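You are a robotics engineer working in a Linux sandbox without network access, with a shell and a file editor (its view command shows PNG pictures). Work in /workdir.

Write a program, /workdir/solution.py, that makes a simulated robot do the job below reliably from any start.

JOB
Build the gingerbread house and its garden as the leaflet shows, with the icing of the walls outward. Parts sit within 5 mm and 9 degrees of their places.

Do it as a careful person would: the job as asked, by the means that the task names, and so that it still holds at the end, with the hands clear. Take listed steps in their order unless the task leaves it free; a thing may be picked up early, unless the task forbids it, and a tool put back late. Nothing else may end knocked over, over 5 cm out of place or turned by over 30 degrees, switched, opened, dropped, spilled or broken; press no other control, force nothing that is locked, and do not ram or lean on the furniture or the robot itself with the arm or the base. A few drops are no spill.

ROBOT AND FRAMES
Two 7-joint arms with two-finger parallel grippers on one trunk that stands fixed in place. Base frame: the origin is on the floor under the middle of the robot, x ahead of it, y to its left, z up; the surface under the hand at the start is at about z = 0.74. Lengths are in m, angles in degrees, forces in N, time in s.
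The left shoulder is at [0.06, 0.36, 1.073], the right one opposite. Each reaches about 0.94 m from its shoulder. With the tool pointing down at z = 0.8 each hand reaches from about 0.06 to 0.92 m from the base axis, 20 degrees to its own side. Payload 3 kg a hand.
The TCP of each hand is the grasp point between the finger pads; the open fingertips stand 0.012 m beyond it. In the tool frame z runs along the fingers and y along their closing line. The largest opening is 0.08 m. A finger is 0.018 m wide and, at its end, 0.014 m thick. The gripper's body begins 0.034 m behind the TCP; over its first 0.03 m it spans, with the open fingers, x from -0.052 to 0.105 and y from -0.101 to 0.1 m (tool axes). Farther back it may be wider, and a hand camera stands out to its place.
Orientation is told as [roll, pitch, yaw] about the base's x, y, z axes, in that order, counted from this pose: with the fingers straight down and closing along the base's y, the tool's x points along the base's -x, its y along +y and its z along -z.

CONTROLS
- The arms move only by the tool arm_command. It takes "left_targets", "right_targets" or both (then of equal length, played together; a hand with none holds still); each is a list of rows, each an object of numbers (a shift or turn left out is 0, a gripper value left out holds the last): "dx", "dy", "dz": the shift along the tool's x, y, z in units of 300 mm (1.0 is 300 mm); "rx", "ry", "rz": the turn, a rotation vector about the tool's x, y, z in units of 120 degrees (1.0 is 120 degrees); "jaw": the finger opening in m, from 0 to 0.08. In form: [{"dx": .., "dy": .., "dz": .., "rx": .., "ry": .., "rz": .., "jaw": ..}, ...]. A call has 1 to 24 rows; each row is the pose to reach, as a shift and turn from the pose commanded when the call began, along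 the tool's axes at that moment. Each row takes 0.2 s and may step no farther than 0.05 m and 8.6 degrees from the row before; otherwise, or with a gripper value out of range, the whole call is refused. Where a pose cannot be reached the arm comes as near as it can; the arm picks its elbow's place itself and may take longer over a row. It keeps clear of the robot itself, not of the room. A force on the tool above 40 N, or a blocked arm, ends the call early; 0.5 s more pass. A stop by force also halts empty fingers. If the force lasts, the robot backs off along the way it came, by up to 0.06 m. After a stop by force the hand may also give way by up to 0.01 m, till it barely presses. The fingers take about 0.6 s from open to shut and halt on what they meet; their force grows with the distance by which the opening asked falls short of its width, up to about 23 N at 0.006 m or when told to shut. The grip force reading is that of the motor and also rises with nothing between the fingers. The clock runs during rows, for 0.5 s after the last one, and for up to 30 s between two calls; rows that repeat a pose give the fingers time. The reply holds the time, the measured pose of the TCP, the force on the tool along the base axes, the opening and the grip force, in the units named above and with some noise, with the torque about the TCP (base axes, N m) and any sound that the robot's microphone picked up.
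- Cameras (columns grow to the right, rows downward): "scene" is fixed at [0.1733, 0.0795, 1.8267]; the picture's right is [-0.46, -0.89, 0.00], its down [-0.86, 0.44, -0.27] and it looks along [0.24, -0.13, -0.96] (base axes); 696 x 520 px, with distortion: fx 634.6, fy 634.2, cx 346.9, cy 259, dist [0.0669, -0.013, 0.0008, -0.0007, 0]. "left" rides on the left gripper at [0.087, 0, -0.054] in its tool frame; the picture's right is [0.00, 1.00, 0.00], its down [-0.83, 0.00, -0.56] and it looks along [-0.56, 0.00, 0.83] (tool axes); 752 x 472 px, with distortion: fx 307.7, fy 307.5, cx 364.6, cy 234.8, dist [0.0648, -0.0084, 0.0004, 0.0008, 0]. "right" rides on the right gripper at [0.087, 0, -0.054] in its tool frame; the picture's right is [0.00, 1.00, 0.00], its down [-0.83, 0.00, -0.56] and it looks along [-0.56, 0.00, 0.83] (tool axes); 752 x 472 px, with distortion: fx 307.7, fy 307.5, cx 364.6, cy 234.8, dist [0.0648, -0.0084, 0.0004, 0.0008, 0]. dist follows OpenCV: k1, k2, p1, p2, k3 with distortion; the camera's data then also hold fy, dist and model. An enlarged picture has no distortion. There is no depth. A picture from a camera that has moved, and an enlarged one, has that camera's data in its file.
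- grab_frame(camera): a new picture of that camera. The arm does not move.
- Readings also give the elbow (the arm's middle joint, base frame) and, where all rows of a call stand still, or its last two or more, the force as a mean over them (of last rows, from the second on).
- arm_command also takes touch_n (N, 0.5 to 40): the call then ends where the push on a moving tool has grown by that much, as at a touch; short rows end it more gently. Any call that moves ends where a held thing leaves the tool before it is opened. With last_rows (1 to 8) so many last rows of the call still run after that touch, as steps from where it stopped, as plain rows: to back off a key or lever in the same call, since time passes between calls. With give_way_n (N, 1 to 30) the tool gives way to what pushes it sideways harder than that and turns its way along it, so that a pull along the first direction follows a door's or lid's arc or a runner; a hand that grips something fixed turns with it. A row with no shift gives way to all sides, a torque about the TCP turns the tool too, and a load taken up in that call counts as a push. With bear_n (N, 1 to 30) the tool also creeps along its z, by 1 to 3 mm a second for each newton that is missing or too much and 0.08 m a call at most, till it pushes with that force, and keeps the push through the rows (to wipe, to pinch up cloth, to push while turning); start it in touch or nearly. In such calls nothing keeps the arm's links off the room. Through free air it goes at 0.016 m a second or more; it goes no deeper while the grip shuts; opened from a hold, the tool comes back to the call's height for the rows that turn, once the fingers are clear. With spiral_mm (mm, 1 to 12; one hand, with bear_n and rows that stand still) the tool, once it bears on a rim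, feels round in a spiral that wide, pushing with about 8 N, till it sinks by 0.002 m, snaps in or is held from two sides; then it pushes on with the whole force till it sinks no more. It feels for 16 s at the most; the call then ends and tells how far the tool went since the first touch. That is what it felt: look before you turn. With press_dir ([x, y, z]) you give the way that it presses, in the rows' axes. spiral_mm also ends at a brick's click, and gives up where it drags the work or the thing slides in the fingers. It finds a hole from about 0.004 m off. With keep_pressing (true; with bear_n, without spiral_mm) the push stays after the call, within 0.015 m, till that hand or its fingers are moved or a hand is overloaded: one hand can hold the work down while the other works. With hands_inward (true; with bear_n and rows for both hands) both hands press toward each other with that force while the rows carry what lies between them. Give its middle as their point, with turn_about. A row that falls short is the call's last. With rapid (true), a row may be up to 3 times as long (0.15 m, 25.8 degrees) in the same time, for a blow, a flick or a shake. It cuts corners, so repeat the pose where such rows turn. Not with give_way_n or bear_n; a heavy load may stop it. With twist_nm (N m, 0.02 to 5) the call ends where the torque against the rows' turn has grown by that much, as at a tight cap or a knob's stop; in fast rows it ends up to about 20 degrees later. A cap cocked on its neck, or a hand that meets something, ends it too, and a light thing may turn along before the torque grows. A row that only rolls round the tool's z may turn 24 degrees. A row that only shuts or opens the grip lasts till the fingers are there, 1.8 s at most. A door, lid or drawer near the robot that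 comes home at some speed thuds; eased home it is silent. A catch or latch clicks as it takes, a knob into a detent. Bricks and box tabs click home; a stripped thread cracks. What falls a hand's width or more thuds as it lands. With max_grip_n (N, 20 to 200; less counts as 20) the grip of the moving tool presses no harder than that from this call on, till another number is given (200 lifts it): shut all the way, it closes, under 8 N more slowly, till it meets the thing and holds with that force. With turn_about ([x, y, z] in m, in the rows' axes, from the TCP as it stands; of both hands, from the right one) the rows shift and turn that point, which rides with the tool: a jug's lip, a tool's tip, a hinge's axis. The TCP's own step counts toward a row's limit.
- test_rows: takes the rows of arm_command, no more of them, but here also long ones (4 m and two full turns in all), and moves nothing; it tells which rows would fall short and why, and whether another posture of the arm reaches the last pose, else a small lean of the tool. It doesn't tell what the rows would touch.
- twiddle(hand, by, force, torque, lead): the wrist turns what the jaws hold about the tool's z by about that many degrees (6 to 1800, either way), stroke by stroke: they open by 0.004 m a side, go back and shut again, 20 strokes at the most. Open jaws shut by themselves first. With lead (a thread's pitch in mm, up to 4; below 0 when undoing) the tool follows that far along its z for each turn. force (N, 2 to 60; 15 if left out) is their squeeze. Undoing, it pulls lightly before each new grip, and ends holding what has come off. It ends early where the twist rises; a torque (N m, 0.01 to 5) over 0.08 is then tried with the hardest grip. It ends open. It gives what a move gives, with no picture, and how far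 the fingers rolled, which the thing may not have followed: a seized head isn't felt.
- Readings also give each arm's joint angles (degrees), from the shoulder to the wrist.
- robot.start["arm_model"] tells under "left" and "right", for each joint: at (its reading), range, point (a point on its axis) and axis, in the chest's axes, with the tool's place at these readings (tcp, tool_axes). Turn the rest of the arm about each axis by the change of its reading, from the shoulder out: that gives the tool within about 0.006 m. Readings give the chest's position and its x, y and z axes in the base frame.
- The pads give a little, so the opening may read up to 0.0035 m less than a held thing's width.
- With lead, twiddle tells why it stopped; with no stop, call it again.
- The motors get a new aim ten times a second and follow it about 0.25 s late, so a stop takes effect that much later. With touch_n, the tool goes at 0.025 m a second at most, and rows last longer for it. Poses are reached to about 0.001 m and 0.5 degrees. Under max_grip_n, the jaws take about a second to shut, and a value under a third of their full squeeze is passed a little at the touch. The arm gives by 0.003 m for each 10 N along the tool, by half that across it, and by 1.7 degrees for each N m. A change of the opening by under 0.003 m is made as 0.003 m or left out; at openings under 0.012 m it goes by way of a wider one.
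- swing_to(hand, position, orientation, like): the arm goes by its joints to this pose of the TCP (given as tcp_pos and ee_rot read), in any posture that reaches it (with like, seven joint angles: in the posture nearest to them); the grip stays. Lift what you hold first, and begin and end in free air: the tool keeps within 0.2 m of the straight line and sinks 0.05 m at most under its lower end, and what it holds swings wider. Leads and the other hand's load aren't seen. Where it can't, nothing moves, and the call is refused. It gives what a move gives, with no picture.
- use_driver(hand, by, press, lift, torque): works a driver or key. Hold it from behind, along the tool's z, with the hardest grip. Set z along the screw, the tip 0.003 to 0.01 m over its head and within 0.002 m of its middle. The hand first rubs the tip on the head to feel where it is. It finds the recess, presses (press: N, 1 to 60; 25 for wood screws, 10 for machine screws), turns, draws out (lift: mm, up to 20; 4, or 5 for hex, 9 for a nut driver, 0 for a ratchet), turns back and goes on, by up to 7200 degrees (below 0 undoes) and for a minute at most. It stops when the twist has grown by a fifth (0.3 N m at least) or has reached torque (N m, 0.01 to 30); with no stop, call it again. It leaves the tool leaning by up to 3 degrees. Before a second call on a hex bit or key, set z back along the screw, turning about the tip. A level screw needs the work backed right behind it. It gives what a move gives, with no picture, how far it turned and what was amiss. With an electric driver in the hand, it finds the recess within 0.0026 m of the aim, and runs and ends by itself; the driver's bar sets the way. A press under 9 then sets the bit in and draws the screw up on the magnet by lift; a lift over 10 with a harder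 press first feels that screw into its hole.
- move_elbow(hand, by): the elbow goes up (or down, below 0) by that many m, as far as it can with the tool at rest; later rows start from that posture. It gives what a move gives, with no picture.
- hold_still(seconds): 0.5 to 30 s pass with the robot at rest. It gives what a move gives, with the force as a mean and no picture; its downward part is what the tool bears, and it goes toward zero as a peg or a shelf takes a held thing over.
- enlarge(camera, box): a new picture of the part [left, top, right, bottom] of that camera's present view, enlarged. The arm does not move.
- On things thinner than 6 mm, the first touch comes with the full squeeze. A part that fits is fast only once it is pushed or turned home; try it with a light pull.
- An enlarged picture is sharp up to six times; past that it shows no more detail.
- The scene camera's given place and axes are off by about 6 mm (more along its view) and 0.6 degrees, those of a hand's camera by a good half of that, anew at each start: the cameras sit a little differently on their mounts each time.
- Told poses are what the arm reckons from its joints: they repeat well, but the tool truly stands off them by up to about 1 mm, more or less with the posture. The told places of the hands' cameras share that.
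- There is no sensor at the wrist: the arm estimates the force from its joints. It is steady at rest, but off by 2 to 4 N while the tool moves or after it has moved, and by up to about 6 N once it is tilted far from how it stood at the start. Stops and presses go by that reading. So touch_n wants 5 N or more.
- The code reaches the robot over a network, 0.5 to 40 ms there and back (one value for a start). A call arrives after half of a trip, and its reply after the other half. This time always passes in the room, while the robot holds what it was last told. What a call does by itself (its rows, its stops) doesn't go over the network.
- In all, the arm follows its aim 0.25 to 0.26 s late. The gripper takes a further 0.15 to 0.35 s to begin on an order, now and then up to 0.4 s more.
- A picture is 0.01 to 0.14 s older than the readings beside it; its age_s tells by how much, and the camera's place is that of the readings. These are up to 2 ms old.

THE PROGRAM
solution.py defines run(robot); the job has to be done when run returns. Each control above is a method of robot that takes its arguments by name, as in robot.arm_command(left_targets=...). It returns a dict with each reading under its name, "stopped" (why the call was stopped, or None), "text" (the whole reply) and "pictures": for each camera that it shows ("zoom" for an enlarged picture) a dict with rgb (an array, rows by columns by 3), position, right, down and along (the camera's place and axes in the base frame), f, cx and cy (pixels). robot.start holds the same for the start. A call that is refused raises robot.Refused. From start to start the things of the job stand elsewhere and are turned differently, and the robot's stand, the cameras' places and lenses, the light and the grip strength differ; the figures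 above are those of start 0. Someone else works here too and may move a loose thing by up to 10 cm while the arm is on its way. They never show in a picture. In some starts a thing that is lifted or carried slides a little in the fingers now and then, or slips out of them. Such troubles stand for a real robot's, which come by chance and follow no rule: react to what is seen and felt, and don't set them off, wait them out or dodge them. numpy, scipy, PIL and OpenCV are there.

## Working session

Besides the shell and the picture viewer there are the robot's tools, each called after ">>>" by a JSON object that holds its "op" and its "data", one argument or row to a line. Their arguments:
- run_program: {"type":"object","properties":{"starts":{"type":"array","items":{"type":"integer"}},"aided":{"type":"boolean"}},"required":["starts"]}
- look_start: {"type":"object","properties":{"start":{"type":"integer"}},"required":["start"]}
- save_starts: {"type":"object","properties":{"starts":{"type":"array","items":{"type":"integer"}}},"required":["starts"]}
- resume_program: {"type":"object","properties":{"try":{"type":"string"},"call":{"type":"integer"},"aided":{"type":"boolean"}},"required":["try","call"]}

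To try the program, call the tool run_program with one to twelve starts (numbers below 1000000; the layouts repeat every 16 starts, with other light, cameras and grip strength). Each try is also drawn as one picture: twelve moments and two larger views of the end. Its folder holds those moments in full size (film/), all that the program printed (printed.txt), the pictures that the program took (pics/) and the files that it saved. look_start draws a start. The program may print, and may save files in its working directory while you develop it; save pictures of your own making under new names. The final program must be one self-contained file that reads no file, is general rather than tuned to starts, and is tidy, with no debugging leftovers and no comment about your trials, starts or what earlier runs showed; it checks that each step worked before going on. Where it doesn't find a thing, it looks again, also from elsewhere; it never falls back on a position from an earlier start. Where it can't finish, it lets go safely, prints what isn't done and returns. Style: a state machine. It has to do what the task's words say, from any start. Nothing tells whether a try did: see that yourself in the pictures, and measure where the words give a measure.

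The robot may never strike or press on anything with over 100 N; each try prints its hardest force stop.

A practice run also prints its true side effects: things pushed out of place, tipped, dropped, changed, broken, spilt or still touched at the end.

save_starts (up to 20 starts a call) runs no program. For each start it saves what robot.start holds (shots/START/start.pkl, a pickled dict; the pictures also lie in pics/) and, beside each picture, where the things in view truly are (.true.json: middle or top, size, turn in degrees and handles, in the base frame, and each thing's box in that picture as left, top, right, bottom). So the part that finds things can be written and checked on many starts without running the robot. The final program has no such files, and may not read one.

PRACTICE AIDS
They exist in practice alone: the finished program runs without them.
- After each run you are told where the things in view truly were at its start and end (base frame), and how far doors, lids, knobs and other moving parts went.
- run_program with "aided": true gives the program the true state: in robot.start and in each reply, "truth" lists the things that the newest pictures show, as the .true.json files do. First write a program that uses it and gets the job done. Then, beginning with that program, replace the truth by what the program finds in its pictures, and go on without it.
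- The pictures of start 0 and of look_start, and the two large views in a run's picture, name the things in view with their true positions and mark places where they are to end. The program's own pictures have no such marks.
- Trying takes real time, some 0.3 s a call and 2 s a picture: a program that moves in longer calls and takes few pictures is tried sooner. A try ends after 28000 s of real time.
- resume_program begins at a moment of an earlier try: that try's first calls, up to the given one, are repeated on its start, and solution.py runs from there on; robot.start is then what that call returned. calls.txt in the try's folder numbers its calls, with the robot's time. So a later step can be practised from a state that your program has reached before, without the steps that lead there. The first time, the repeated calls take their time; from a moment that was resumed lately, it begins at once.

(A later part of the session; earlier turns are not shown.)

View /workdir/pics/a.png

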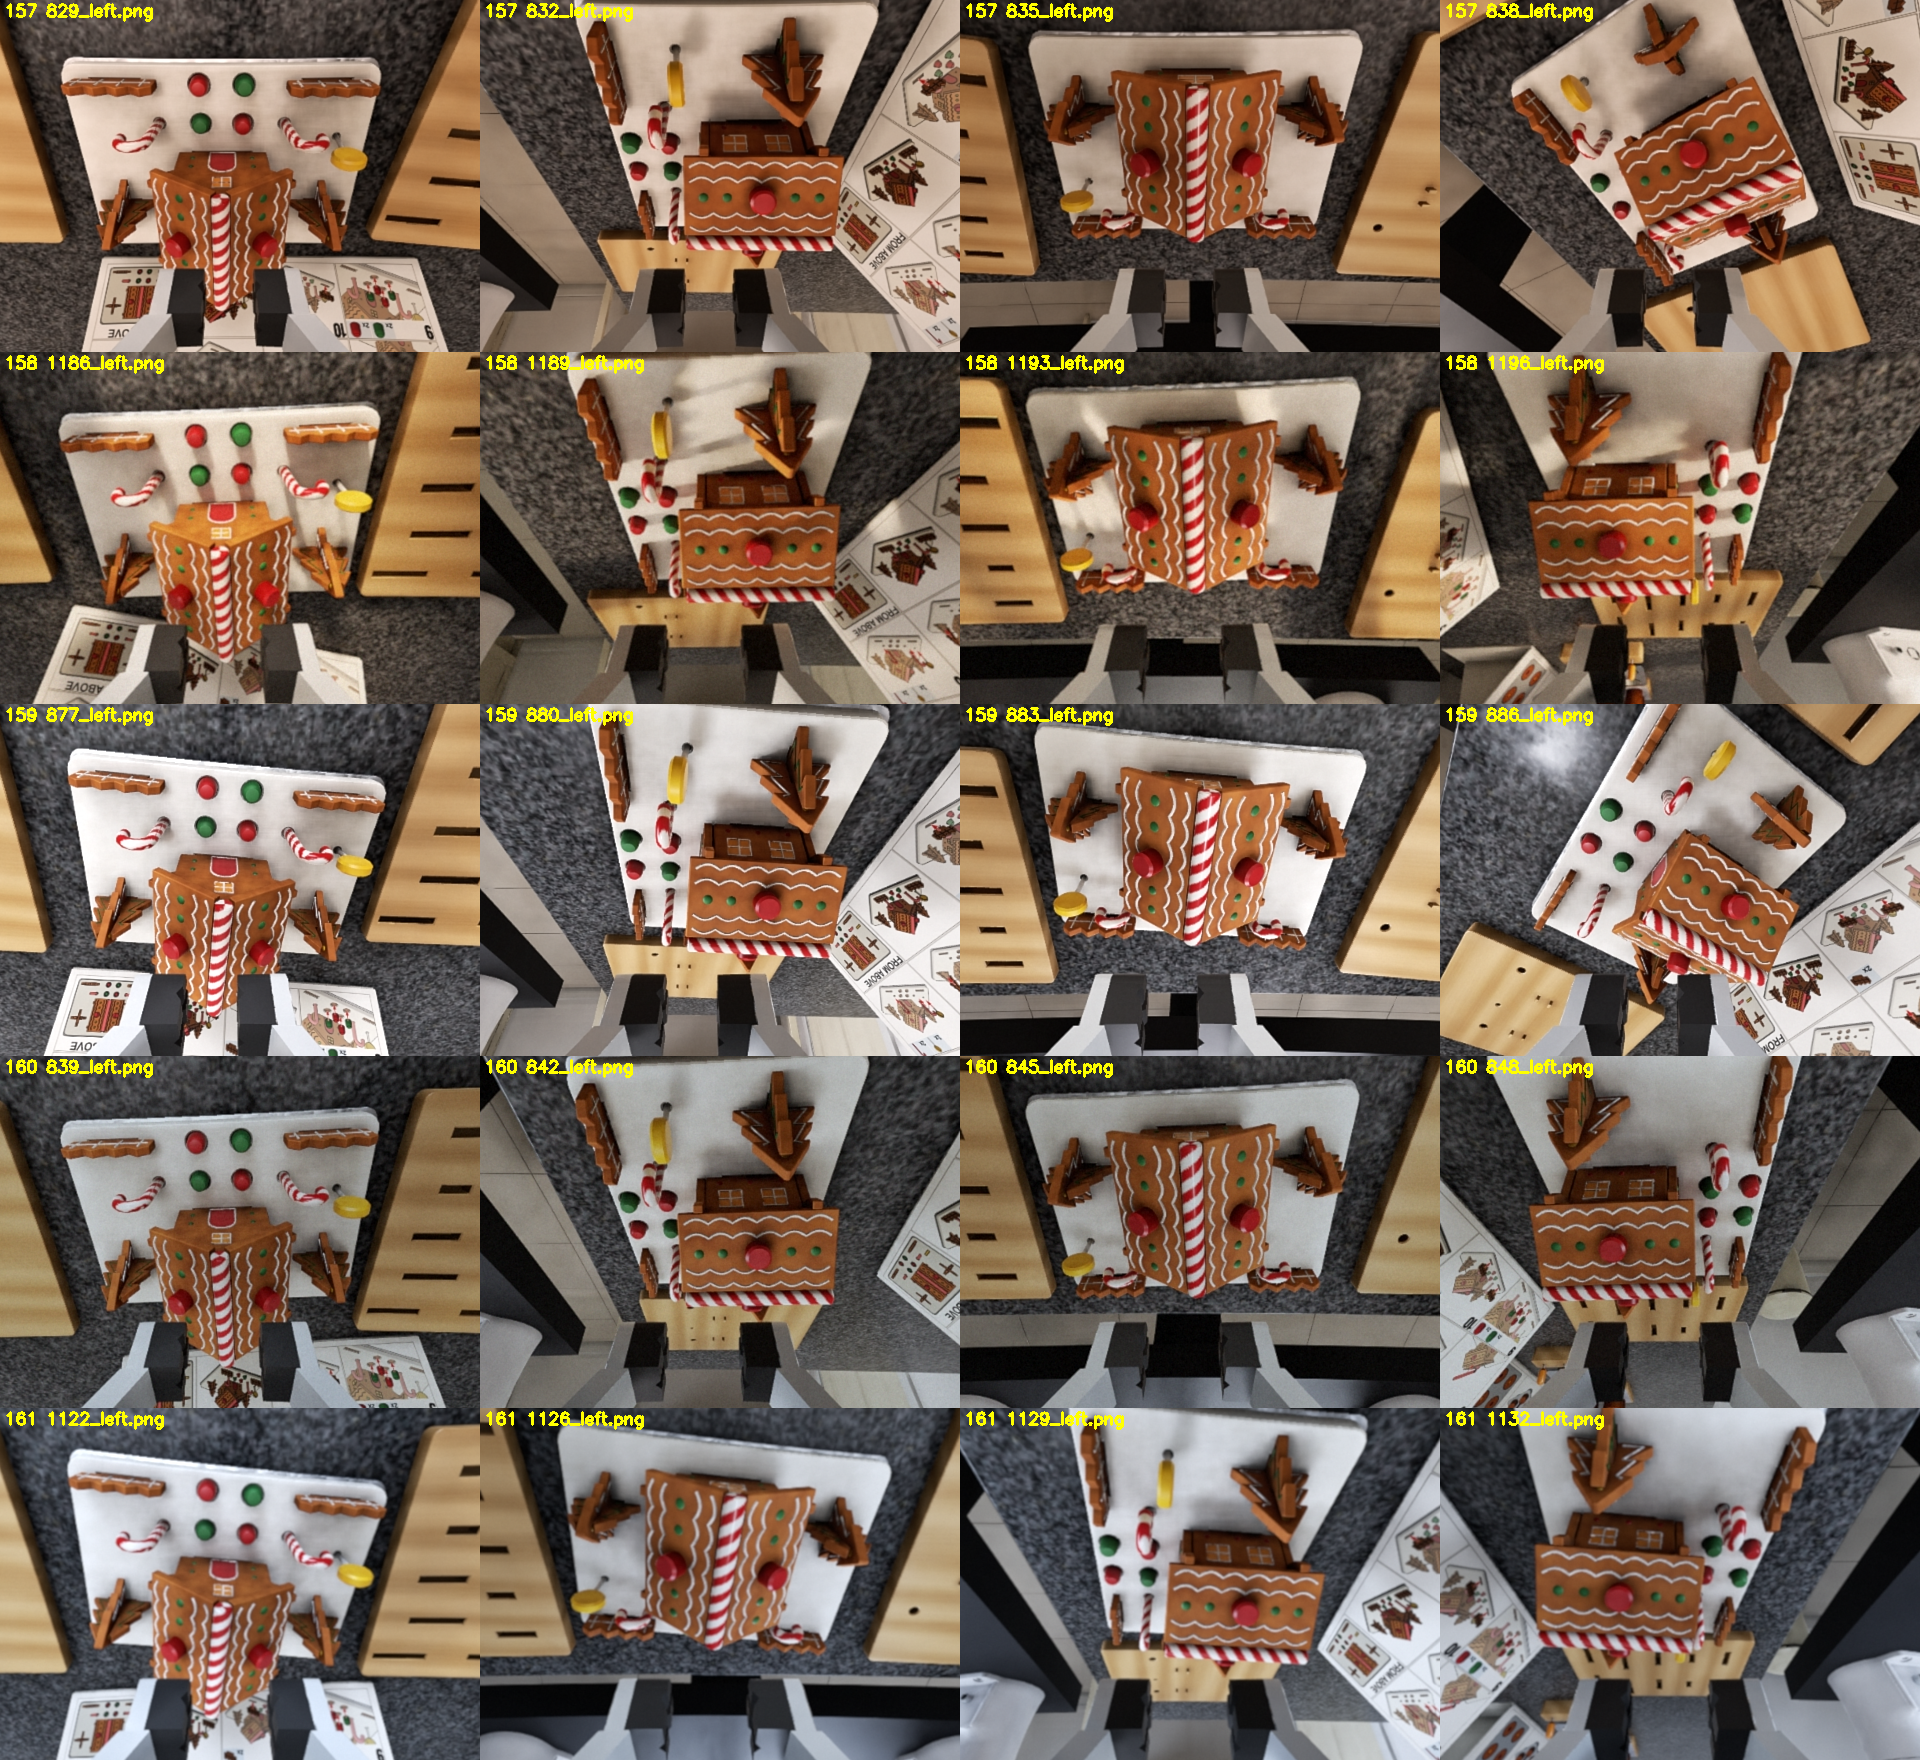

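View /workdir/pics/b.png

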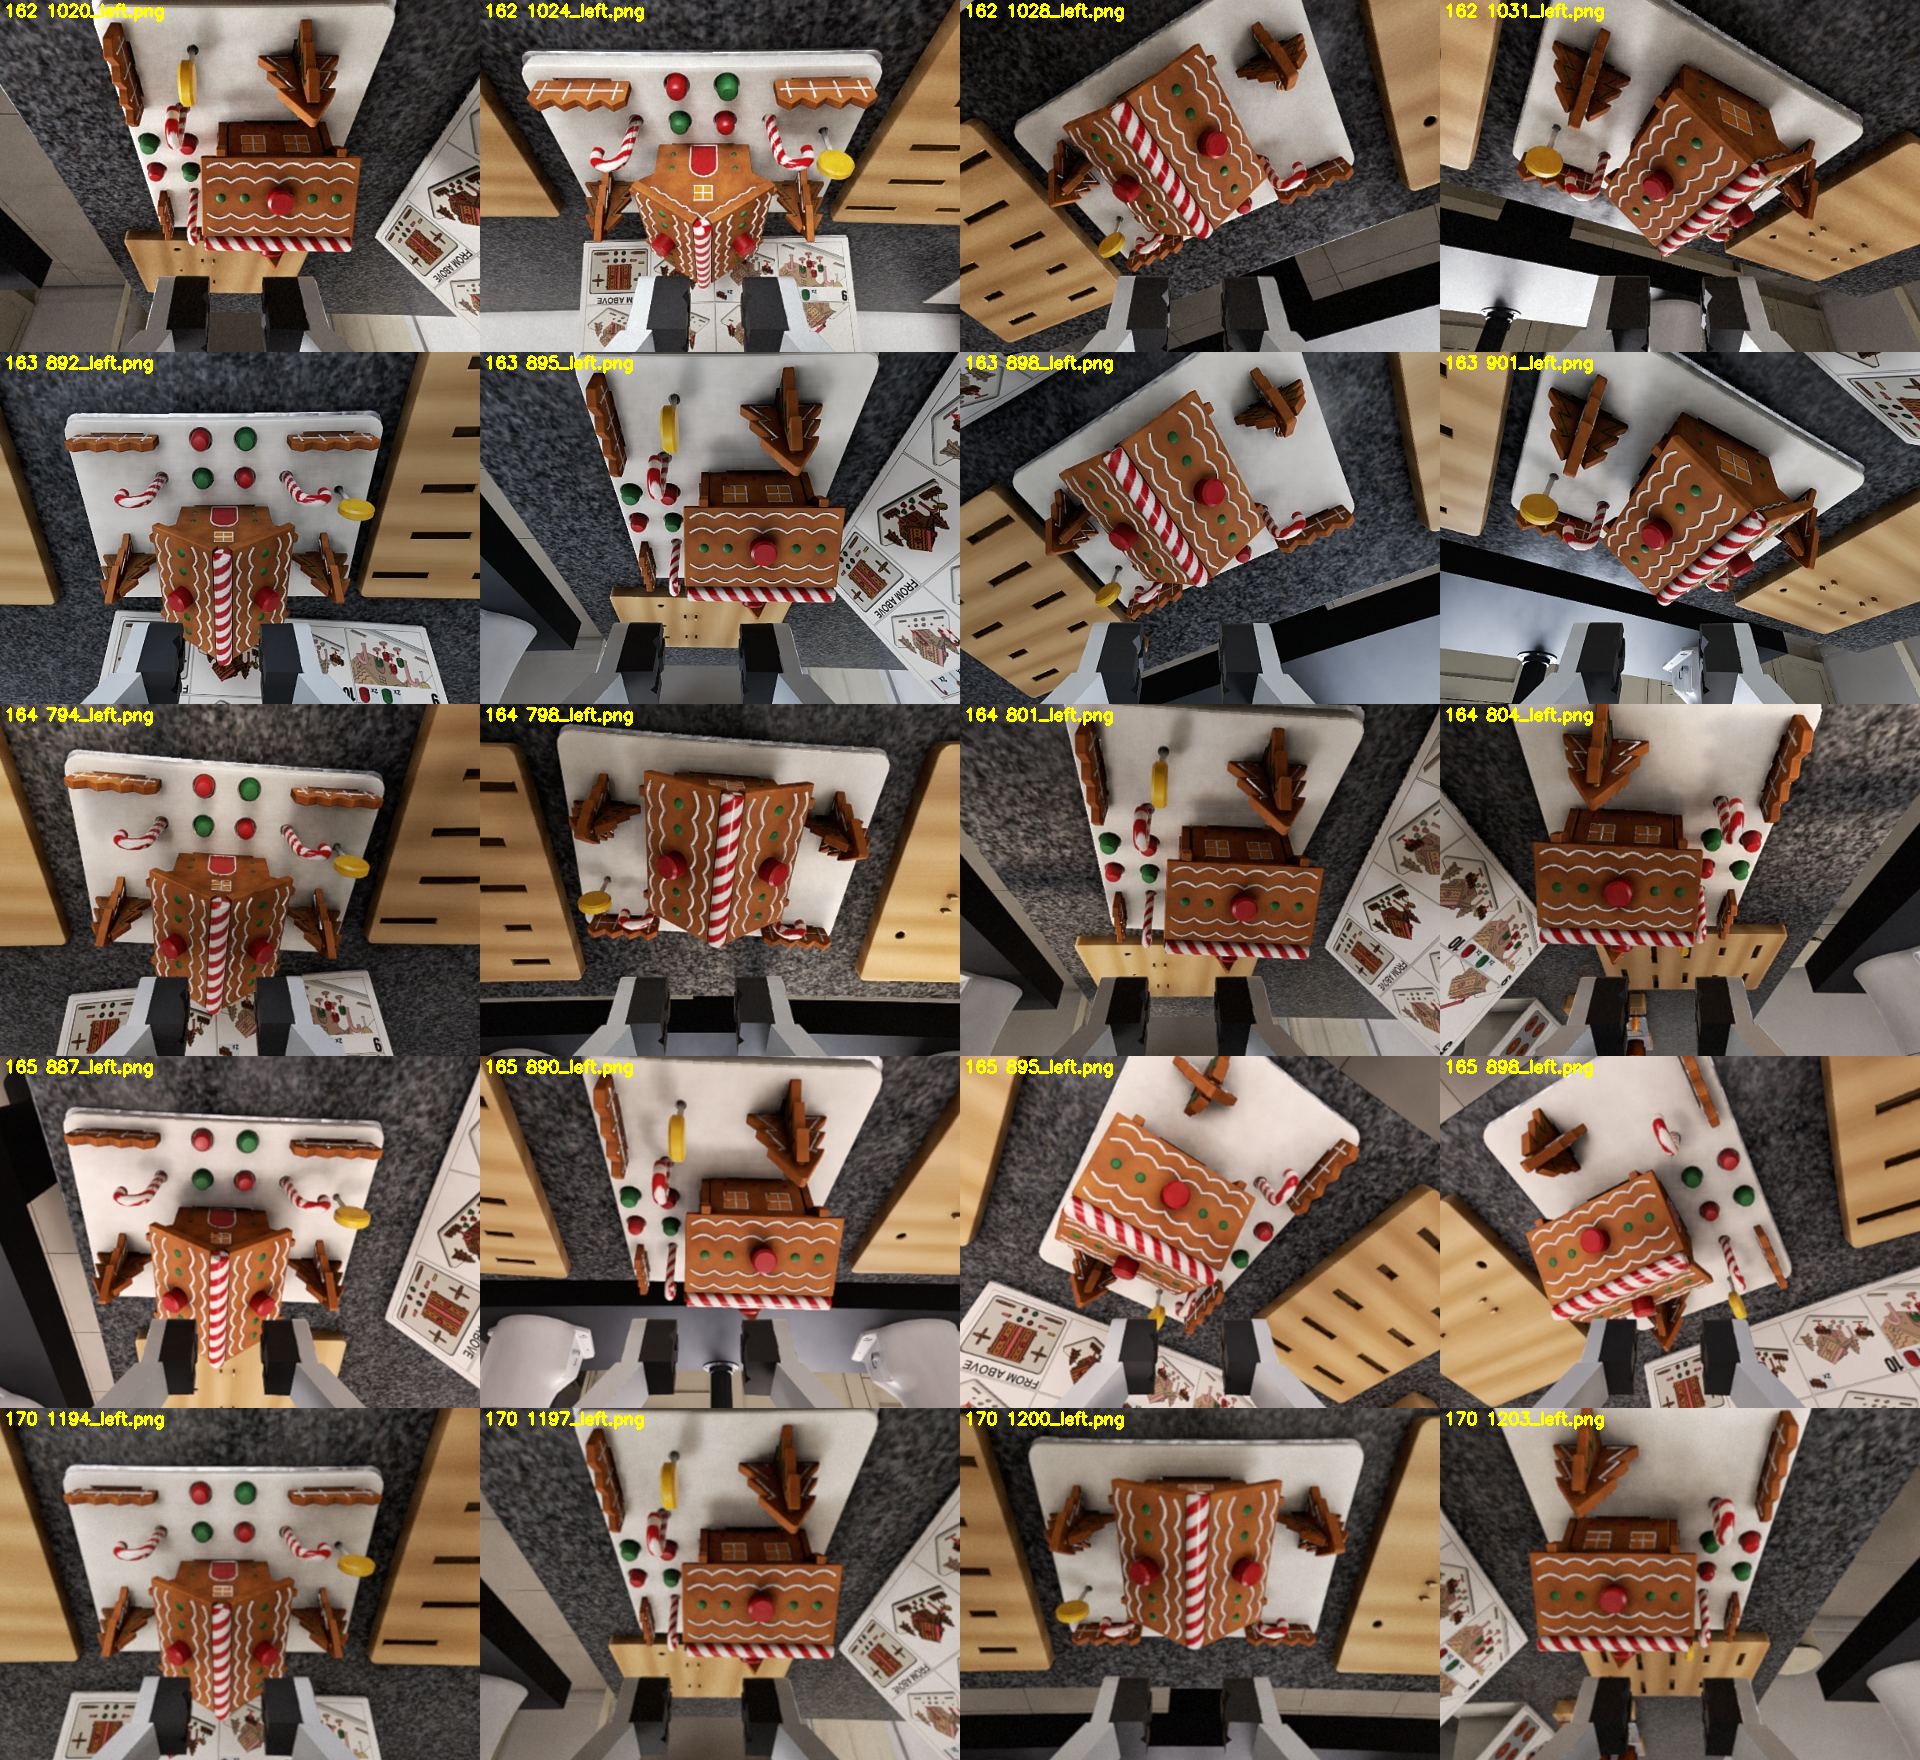

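```bash
cd /workdir && cat dev/src/50_arm.py && cat runs/071_start164/printed.txt runs/071_start158/printed.txt && head -5 runs/071_start170/calls.txt
```

```text
# ----------------------------------------------------------------------------------------- arms

class Setback(Exception):
    """A step did not go as planned."""


class Chain:
    """The joints of an arm: where they put the tool, and which of their angles put it at a pose."""

    EASE = np.array([0, 10, 0, 110, 0, 65, -45.0])
    GIVE = np.array([100, 80, 80, 80, 110, 90, 170.0])
    SEEDS = np.array([(q3 / -2, 15, q3, 110, q5, 65, q7) for q3, q5 in ((0, 0), (50, -70), (-50, 70), (30, 70), (-30, -70))
                      for q7 in (-160, -45, 70)])

    def __init__(self, model, chest, side):
        self.side, self.zero = side, np.array(model["at"])
        self.low, self.high = np.array(model["range"]).T
        self.axes = unit(np.array(model["axis"])) @ chest[:3, :3].T
        self.points = moved(chest, 1000 * np.array(model["point"]))
        self.tool = chest @ told_pose(model["tcp"], model["tool_axes"])
        self.crosses = np.cross(np.eye(3), self.axes[:, None])

    def forward(self, joints):
        """The tool's poses, and the points and axes of the joints, for rows of joint angles."""
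        turns = np.radians(joints - self.zero)[..., None, None]
        turns = np.eye(3) + np.sin(turns) * self.crosses + (1 - np.cos(turns)) * (self.crosses @ self.crosses)
        pose, points, axes = np.tile(np.eye(4), (len(joints), 1, 1)), [], []
        for k in range(7):
            points.append(pose[:, :3, :3] @ self.points[k] + pose[:, :3, 3])
            axes.append(pose[:, :3, :3] @ self.axes[k])
            pose[:, :3, :3] = pose[:, :3, :3] @ turns[:, k]
            pose[:, :3, 3] = points[k] - pose[:, :3, :3] @ self.points[k]
        return pose @ self.tool, np.stack(points, 1), np.stack(axes, 1)

    def strain(self, joints):
        """How awkward each posture is."""
        room = np.minimum(joints - self.low, self.high - joints)
        return (((joints - self.EASE) / self.GIVE) ** 2 + 3 * ramp(room, 28, 0) ** 2).sum(-1)

    def solve(self, goal, joints, relax):
        """Steers rows of joint angles to the pose, easing their strain if told to; also tells which got there."""
        for left in range(30 if relax else 10, -1, -1):
            pose, points, axes = self.forward(joints)
            slopes = np.concatenate([np.cross(axes, pose[:, None, :3, 3] - points) / 300, axes], 2)
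            miss = np.c_[(goal[:3, 3] - pose[:, :3, 3]) / 300,
                         Rotation.from_matrix(goal[:3, :3] @ pose[:, :3, :3].transpose(0, 2, 1)).as_rotvec()]
            square = slopes.transpose(0, 2, 1) @ slopes
            drift = np.zeros_like(joints)
            if relax and left > 4:
                below, above = (self.strain(joints[:, None] + nudge * np.eye(7)) for nudge in (-0.5, 0.5))
                drift = np.clip(6 * (below - above), -0.2, 0.2)
            rest = miss[..., None] - slopes.transpose(0, 2, 1) @ drift[..., None]
            step = np.degrees((slopes @ np.linalg.solve(square + 0.002 * np.eye(6), rest))[..., 0] + drift)
            step /= np.maximum(np.abs(step).max(1, keepdims=True) / 25, 1)
            joints = np.clip(joints + step, self.low + 3, self.high - 3)
        return joints, (norm(miss) < 0.004) & (np.linalg.eigvalsh(square)[:, 0] > 0.07 ** 2)

    def follow(self, joints, goal):
        """The posture that an arm would come to on a straight way to the goal, or None."""
        joints, reached = self.solve(goal, joints[None], False)
        return joints[0] if reached[0] else None

    def spheres(self, joints):
        """Balls that hold the arm from the elbow to the flange, as centres for each posture, and radii.

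        The forearm bulges out to one side of the wrist.
        """
        pose, points, axes = self.forward(joints)
        elbow, wrist, bulge = points[:, 3], points[:, 4], -self.side * axes[:, 5]
        centres = [elbow + share * (wrist - elbow) for share in (0, 0.25, 0.5, 0.75, 1)]
        centres += [wrist + out * bulge - back * axes[:, 4] for out, back in ((80, 0), (78, 65), (62, 125))]
        centres = np.concatenate([np.stack(centres, 1), moved(pose, [(0, 0, -255), (0, 0, -215), (0, 0, -150)])], 1)
        return centres, np.array([110, 95, 80, 75, 72, 58, 50, 48, 50, 62, 60.0])


def told_pose(position, axes):
    pose = frame(1000 * np.array(position))
    pose[:3, :3] = Rotation.from_matrix(np.array(axes).T).as_matrix()
    return pose


class Rig:
    """The robot, its latest readings and its two arms."""

    def __init__(self, robot):
        self.robot, self.readings = robot, robot.start
        self.arms = [Arm(self, "left"), Arm(self, "right")]

    def call(self, control, **arguments):
        try:
            reply = getattr(self.robot, control)(**arguments)
        except self.robot.Refused as refusal:
            raise Setback(f"{control} was refused: {refusal}") from refusal
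        if "left_tcp_pos" in reply:
            self.readings = reply
        return reply


class Arm:
    """One arm with its gripper and its camera.

    Its load is the part that it holds, at the pose held in the tool's frame.  Its mishaps are the poses
    of the tool at which something has gone wrong in the present step.
    """

    def __init__(self, rig, name):
        self.rig, self.name, self.side = rig, name, 1 if name == "left" else -1
        start = rig.readings
        self.chain = Chain(start["arm_model"][name], told_pose(start["chest position"], start["chest axes"]), self.side)
        self.picture = start["pictures"][name]
        self.shift, self.gain = np.zeros(3), np.ones(3)
        self.load, self.held, self.pinched, self.mishaps = None, None, 0.0, []
        self.mount = inverse(self.tool) @ told_pose(self.picture["position"],
                                                    [self.picture[axis] for axis in ("right", "down", "along")])

    def reading(self, name):
        return np.array(self.rig.readings[f"{self.name}_{name}"], float)

    @property
    def tool(self):
        return frame(1000 * self.reading("tcp_pos") + self.shift, *self.reading("ee_rot")) @ DOWN

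    @property
    def joints(self):
        return self.reading("joint angles")

    @property
    def opening(self):
        return 1000 * float(self.reading("grip_width"))

    @property
    def squeeze(self):
        return float(self.reading("gripper_force"))

    @property
    def other(self):
        return self.rig.arms[self.side > 0]

    def command(self, rows, **options):
        return self.rig.call("arm_command", **{f"{self.name}_targets": rows}, **options)["stopped"]

    def grip(self, opening):
        """Sets the opening, under the lowest force limit.  Just short of shut, that limit would make the jaws hunt."""
        self.command([{"jaw": float(opening and np.clip(opening, 10.3, 80)) / 1000}] * 3, max_grip_n=20)

    def pinch(self, width):
        """Closes on a thing of this width just firmly enough to carry it, since the parts are soft or brittle.

        Jaws that are sent to an opening may overshoot on a biscuit, which is thin or wide; there the limit stops them.
        """
        self.grip(width - 3.7 if 14 <= width < 35 else 0)
        if self.squeeze < 3.5:
            self.grip(0)
        self.pinched = self.opening

    def gripping(self):
        """Whether something is still between the fingers.  A grip that has gone slack is tightened first."""
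        least = max(0.95 * self.pinched - 2, 1.5)
        if self.squeeze < 2.5 and self.opening > least:
            self.grip(0)
        return self.squeeze > 1.5 and self.opening > least

    def stands_at(self, goal):
        miss = offset(self.tool, goal)
        return norm(miss[:3]) < 5 and norm(miss[3:]) < 3

    def rows(self, goal, pace, lead=None):
        """The rows of a straight move to the goal; with a lead, the first row goes to that pose."""
        first, last = np.zeros(6) if lead is None else offset(self.tool, lead), offset(self.tool, goal)
        count = int(np.ceil(max(norm((last - first)[:3]) / pace, norm((last - first)[3:]) / 6, 1)))
        steps = np.linspace(first, last, count + 1)[lead is None:] / (300, 300, 300, 120, 120, 120)
        return [dict(zip(("dx", "dy", "dz", "rx", "ry", "rz"), step.tolist())) for step in steps]

    def glide(self, goal, pace=20.0, touch=None, lead=None):
        """Moves straight to the goal, by pace in each row.  Returns whether nothing stopped it."""
        for _ in range(8):
            rows = self.rows(goal, pace, lead)
            if self.command(rows[:24], **({"touch_n": touch} if touch else {})):
                return False
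            if len(rows) <= 24:
                break
            lead = None
        return True

    def reach(self, goal, pace=20.0, touch=None):
        """Like glide, where the way should be free.  Returns whether the arm could go all the way."""
        if not self.glide(goal, pace, touch):
            raise Setback(f"the {self.name} hand was held up")
        return self.stands_at(goal)

    def move(self, goal, pace=20.0, touch=None):
        """Like reach, where the goal should be within reach."""
        if not self.reach(goal, pace, touch):
            raise Setback(f"the {self.name} hand fell short")

    def swing(self, joints):
        """Swings to a posture.  Returns whether the robot knew a way there."""
        goal = self.chain.forward(joints[None])[0][0]
        turn = Rotation.from_matrix((goal @ DOWN)[:3, :3]).as_euler("xyz", degrees=True)
        try:
            reply = self.rig.call("swing_to", hand=self.name, position=((goal[:3, 3] - self.shift) / 1000).tolist(),
                                  orientation=turn.tolist(), like=joints.tolist())
        except Setback:
            return False
        if reply["stopped"]:
            raise Setback(f"the {self.name} arm was stopped: {reply['stopped']}")
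        return True

    def camera(self, tool):
        """The camera as it would stand with the tool at a pose."""
        return Camera(self.picture, tool @ self.mount,
                      hand_bodies(tool, self.opening) + hand_bodies(self.other.tool, self.other.opening))

    def look(self, point=None, radius=None):
        """Takes a picture; with a point, an enlarged one that shows the given radius round it."""
        self.rig.call("hold_still", seconds=0.5)
        camera, picture = self.camera(self.tool), None
        if point is not None:
            half = max(radius * camera.focus[0] / norm(point - camera.origin), camera.size[1] / 8)
            half = half * camera.size / camera.size[1]
            if half[1] < camera.size[1] / 2.6:
                middle = np.clip(camera.project(point)[0], half, camera.size - half)
                window = np.r_[middle - half, middle + half].astype(int).tolist()
                picture = self.rig.call("enlarge", camera=self.name, box=window)["pictures"]["zoom"]
        picture = picture or self.rig.call("grab_frame", camera=self.name)["pictures"][self.name]
        return View(picture, camera.pose, camera.hands, self.gain)
roof panel, carry: the right hand was held up
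lollipop, seat: the part was held up 13 mm over its place
lollipop, seat: the part was held up 13 mm over its place
lollipop, seat: the part was held up 12 mm over its place
lollipop, seat: the part slipped out of the fingers
lollipop, seat: the part was held up 11 mm over its place
lollipop, seat: the part was held up 14 mm over its place
lollipop, seat: the part was held up 13 mm over its place
lollipop: no longer in its place
lollipop, verify: the part does not sit in its place
lollipop, verify: the part does not sit in its place
1 1.8 s swing_to
2 3.5 s swing_to
3 4.5 s hold_still
4 4.5 s grab_frame
5 5.5 s hold_still
```

```bash
cd /workdir && cat dev/build.py && cat dev/sum.py && cat dev/callpics.py
```

```text
"""build.py [dev|final] [extra.py ...] -> /workdir/solution.py (dev appends debug.py); always writes dev/sol.py (for offline use)"""
import sys,glob,os
here=os.path.dirname(os.path.abspath(__file__))
text=''.join(open(f).read() for f in sorted(glob.glob(here+'/src/*.py')))
open(here+'/sol.py','w').write(text)
mode=sys.argv[1] if len(sys.argv)>1 else None
if mode=='dev': text+='\n\n'+open(here+'/debug.py').read()
for f in sys.argv[2:]: text+='\n\n'+open(f).read()
if mode: open(here+'/../solution.py','w').write(text)
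"""sum.py RUNGLOB : one line per step, with what went wrong"""
import sys,glob,re
verbose='-v' in sys.argv
for d in sorted(glob.glob('/workdir/runs/'+sys.argv[1]+'*')):
    print('==',d.split('/')[-1]); line='';cur=None;bad=False;state=''
    def flush():
        if line and (bad or verbose): print(line)
    for l in open(d+'/log.txt'):
        l=l.rstrip(); m=re.match(r'(-?\d+) ([A-Z_]+) call (\d+)',l)
        if m:
            state=m[2]
            if m[1]!=cur: flush(); cur=m[1]; line=f'{cur}@{m[3]}:'; bad=False
            if state in('SEARCH','LET_GO','DRAG','MEASURE'): line+=f' {state}@{m[3]}'; bad=bad or state!='MEASURE' or cur not in('11','12','13')
        elif l.startswith('END') or l.startswith('Traceback') or not l.startswith(' '): flush(); line=''; print(l)
        elif 'SETBACK' in l: line+=f' [{state[:4]}: {l.strip()[8:110].replace("the part ","")}]'; bad=True
        elif 'REFUSED' in l: line+=f' REF{l.split()[1]}'; bad=True
        elif 'SOUND' in l: line+=' '+l.strip()[:90]; bad=True
        elif 'STOP' in l: line+=f' stop({state[:2]}{l.split()[1]}{"" if "as much as was asked" in l else " "+" ".join(l.split()[2:])[:90]})'; bad=bad or state!='SEAT' or "as much as was asked" not in l
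        elif m:=re.search(r'(left|right) cost ([\d.]+) w ([\d.]+)',l): line+=f' {m[1][0]}{m[2]}'; bad=bad or float(m[2])>9
        elif m:=re.search(r'cost ([\d.]+) gap ([\d.]+) drop ([\d.]+) height ([\d.]+)',l): line+=f' c{m[1]}/g{m[2]}/d{m[3]}'*verbose
        elif m:=re.search(r'#(\d+) (approach|refine|fit_part) .* q=([\d.]+)',l):
            if float(m[3])<0.5: line+=f' #{m[1]}{m[2][:4]}={m[3]}'; bad=bad or cur!='-1'
        elif 'placed' in l: line+=' '+re.sub(r'\s+',' ',l[9:]).replace(' short ','s')
        elif l.startswith('   held'): line+=re.sub(r'\s+',' ',l[8:])
        elif 'cpu' in l and float(l.split()[-1])>25 and cur!='-1': line+=' cpu'+l.split()[-1]; bad=True
        elif 'NOTE' in l: line+=' '+l.strip()[5:]; bad=True
    flush()
"""callpics.py RUN call call ... : the raw pictures taken at (or just after) those calls"""
from show import *
d=glob.glob(f'/workdir/runs/*{sys.argv[1]}')[-1]
calls=[l.split() for l in open(d+'/calls.txt') if l[0].isdigit()]
ns=[int(l[0]) for l in calls if l[3] in('grab_frame','enlarge')]
fs=sorted((g for g in glob.glob(d+'/pics/*.png') if '/000_' not in g),key=lambda g:int(os.path.basename(g).split('_')[0]))
ims=[]
for a in sys.argv[2:]:
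    k=int(np.searchsorted(ns,int(a))); im=cv2.resize(cv2.imread(fs[k]),(500,314)); cv2.putText(im,str(ns[k])+os.path.basename(fs[k]),(4,16),0,.55,(0,255,255),2); ims.append(im)
while len(ims)%3: ims.append(0*ims[0])
cv2.imwrite('/workdir/pics/a.png',np.vstack([np.hstack(ims[i:i+3]) for i in range(0,len(ims),3)]))
```

```bash
cd /workdir && python dev/build.py dev
```

```text
(no output)
```

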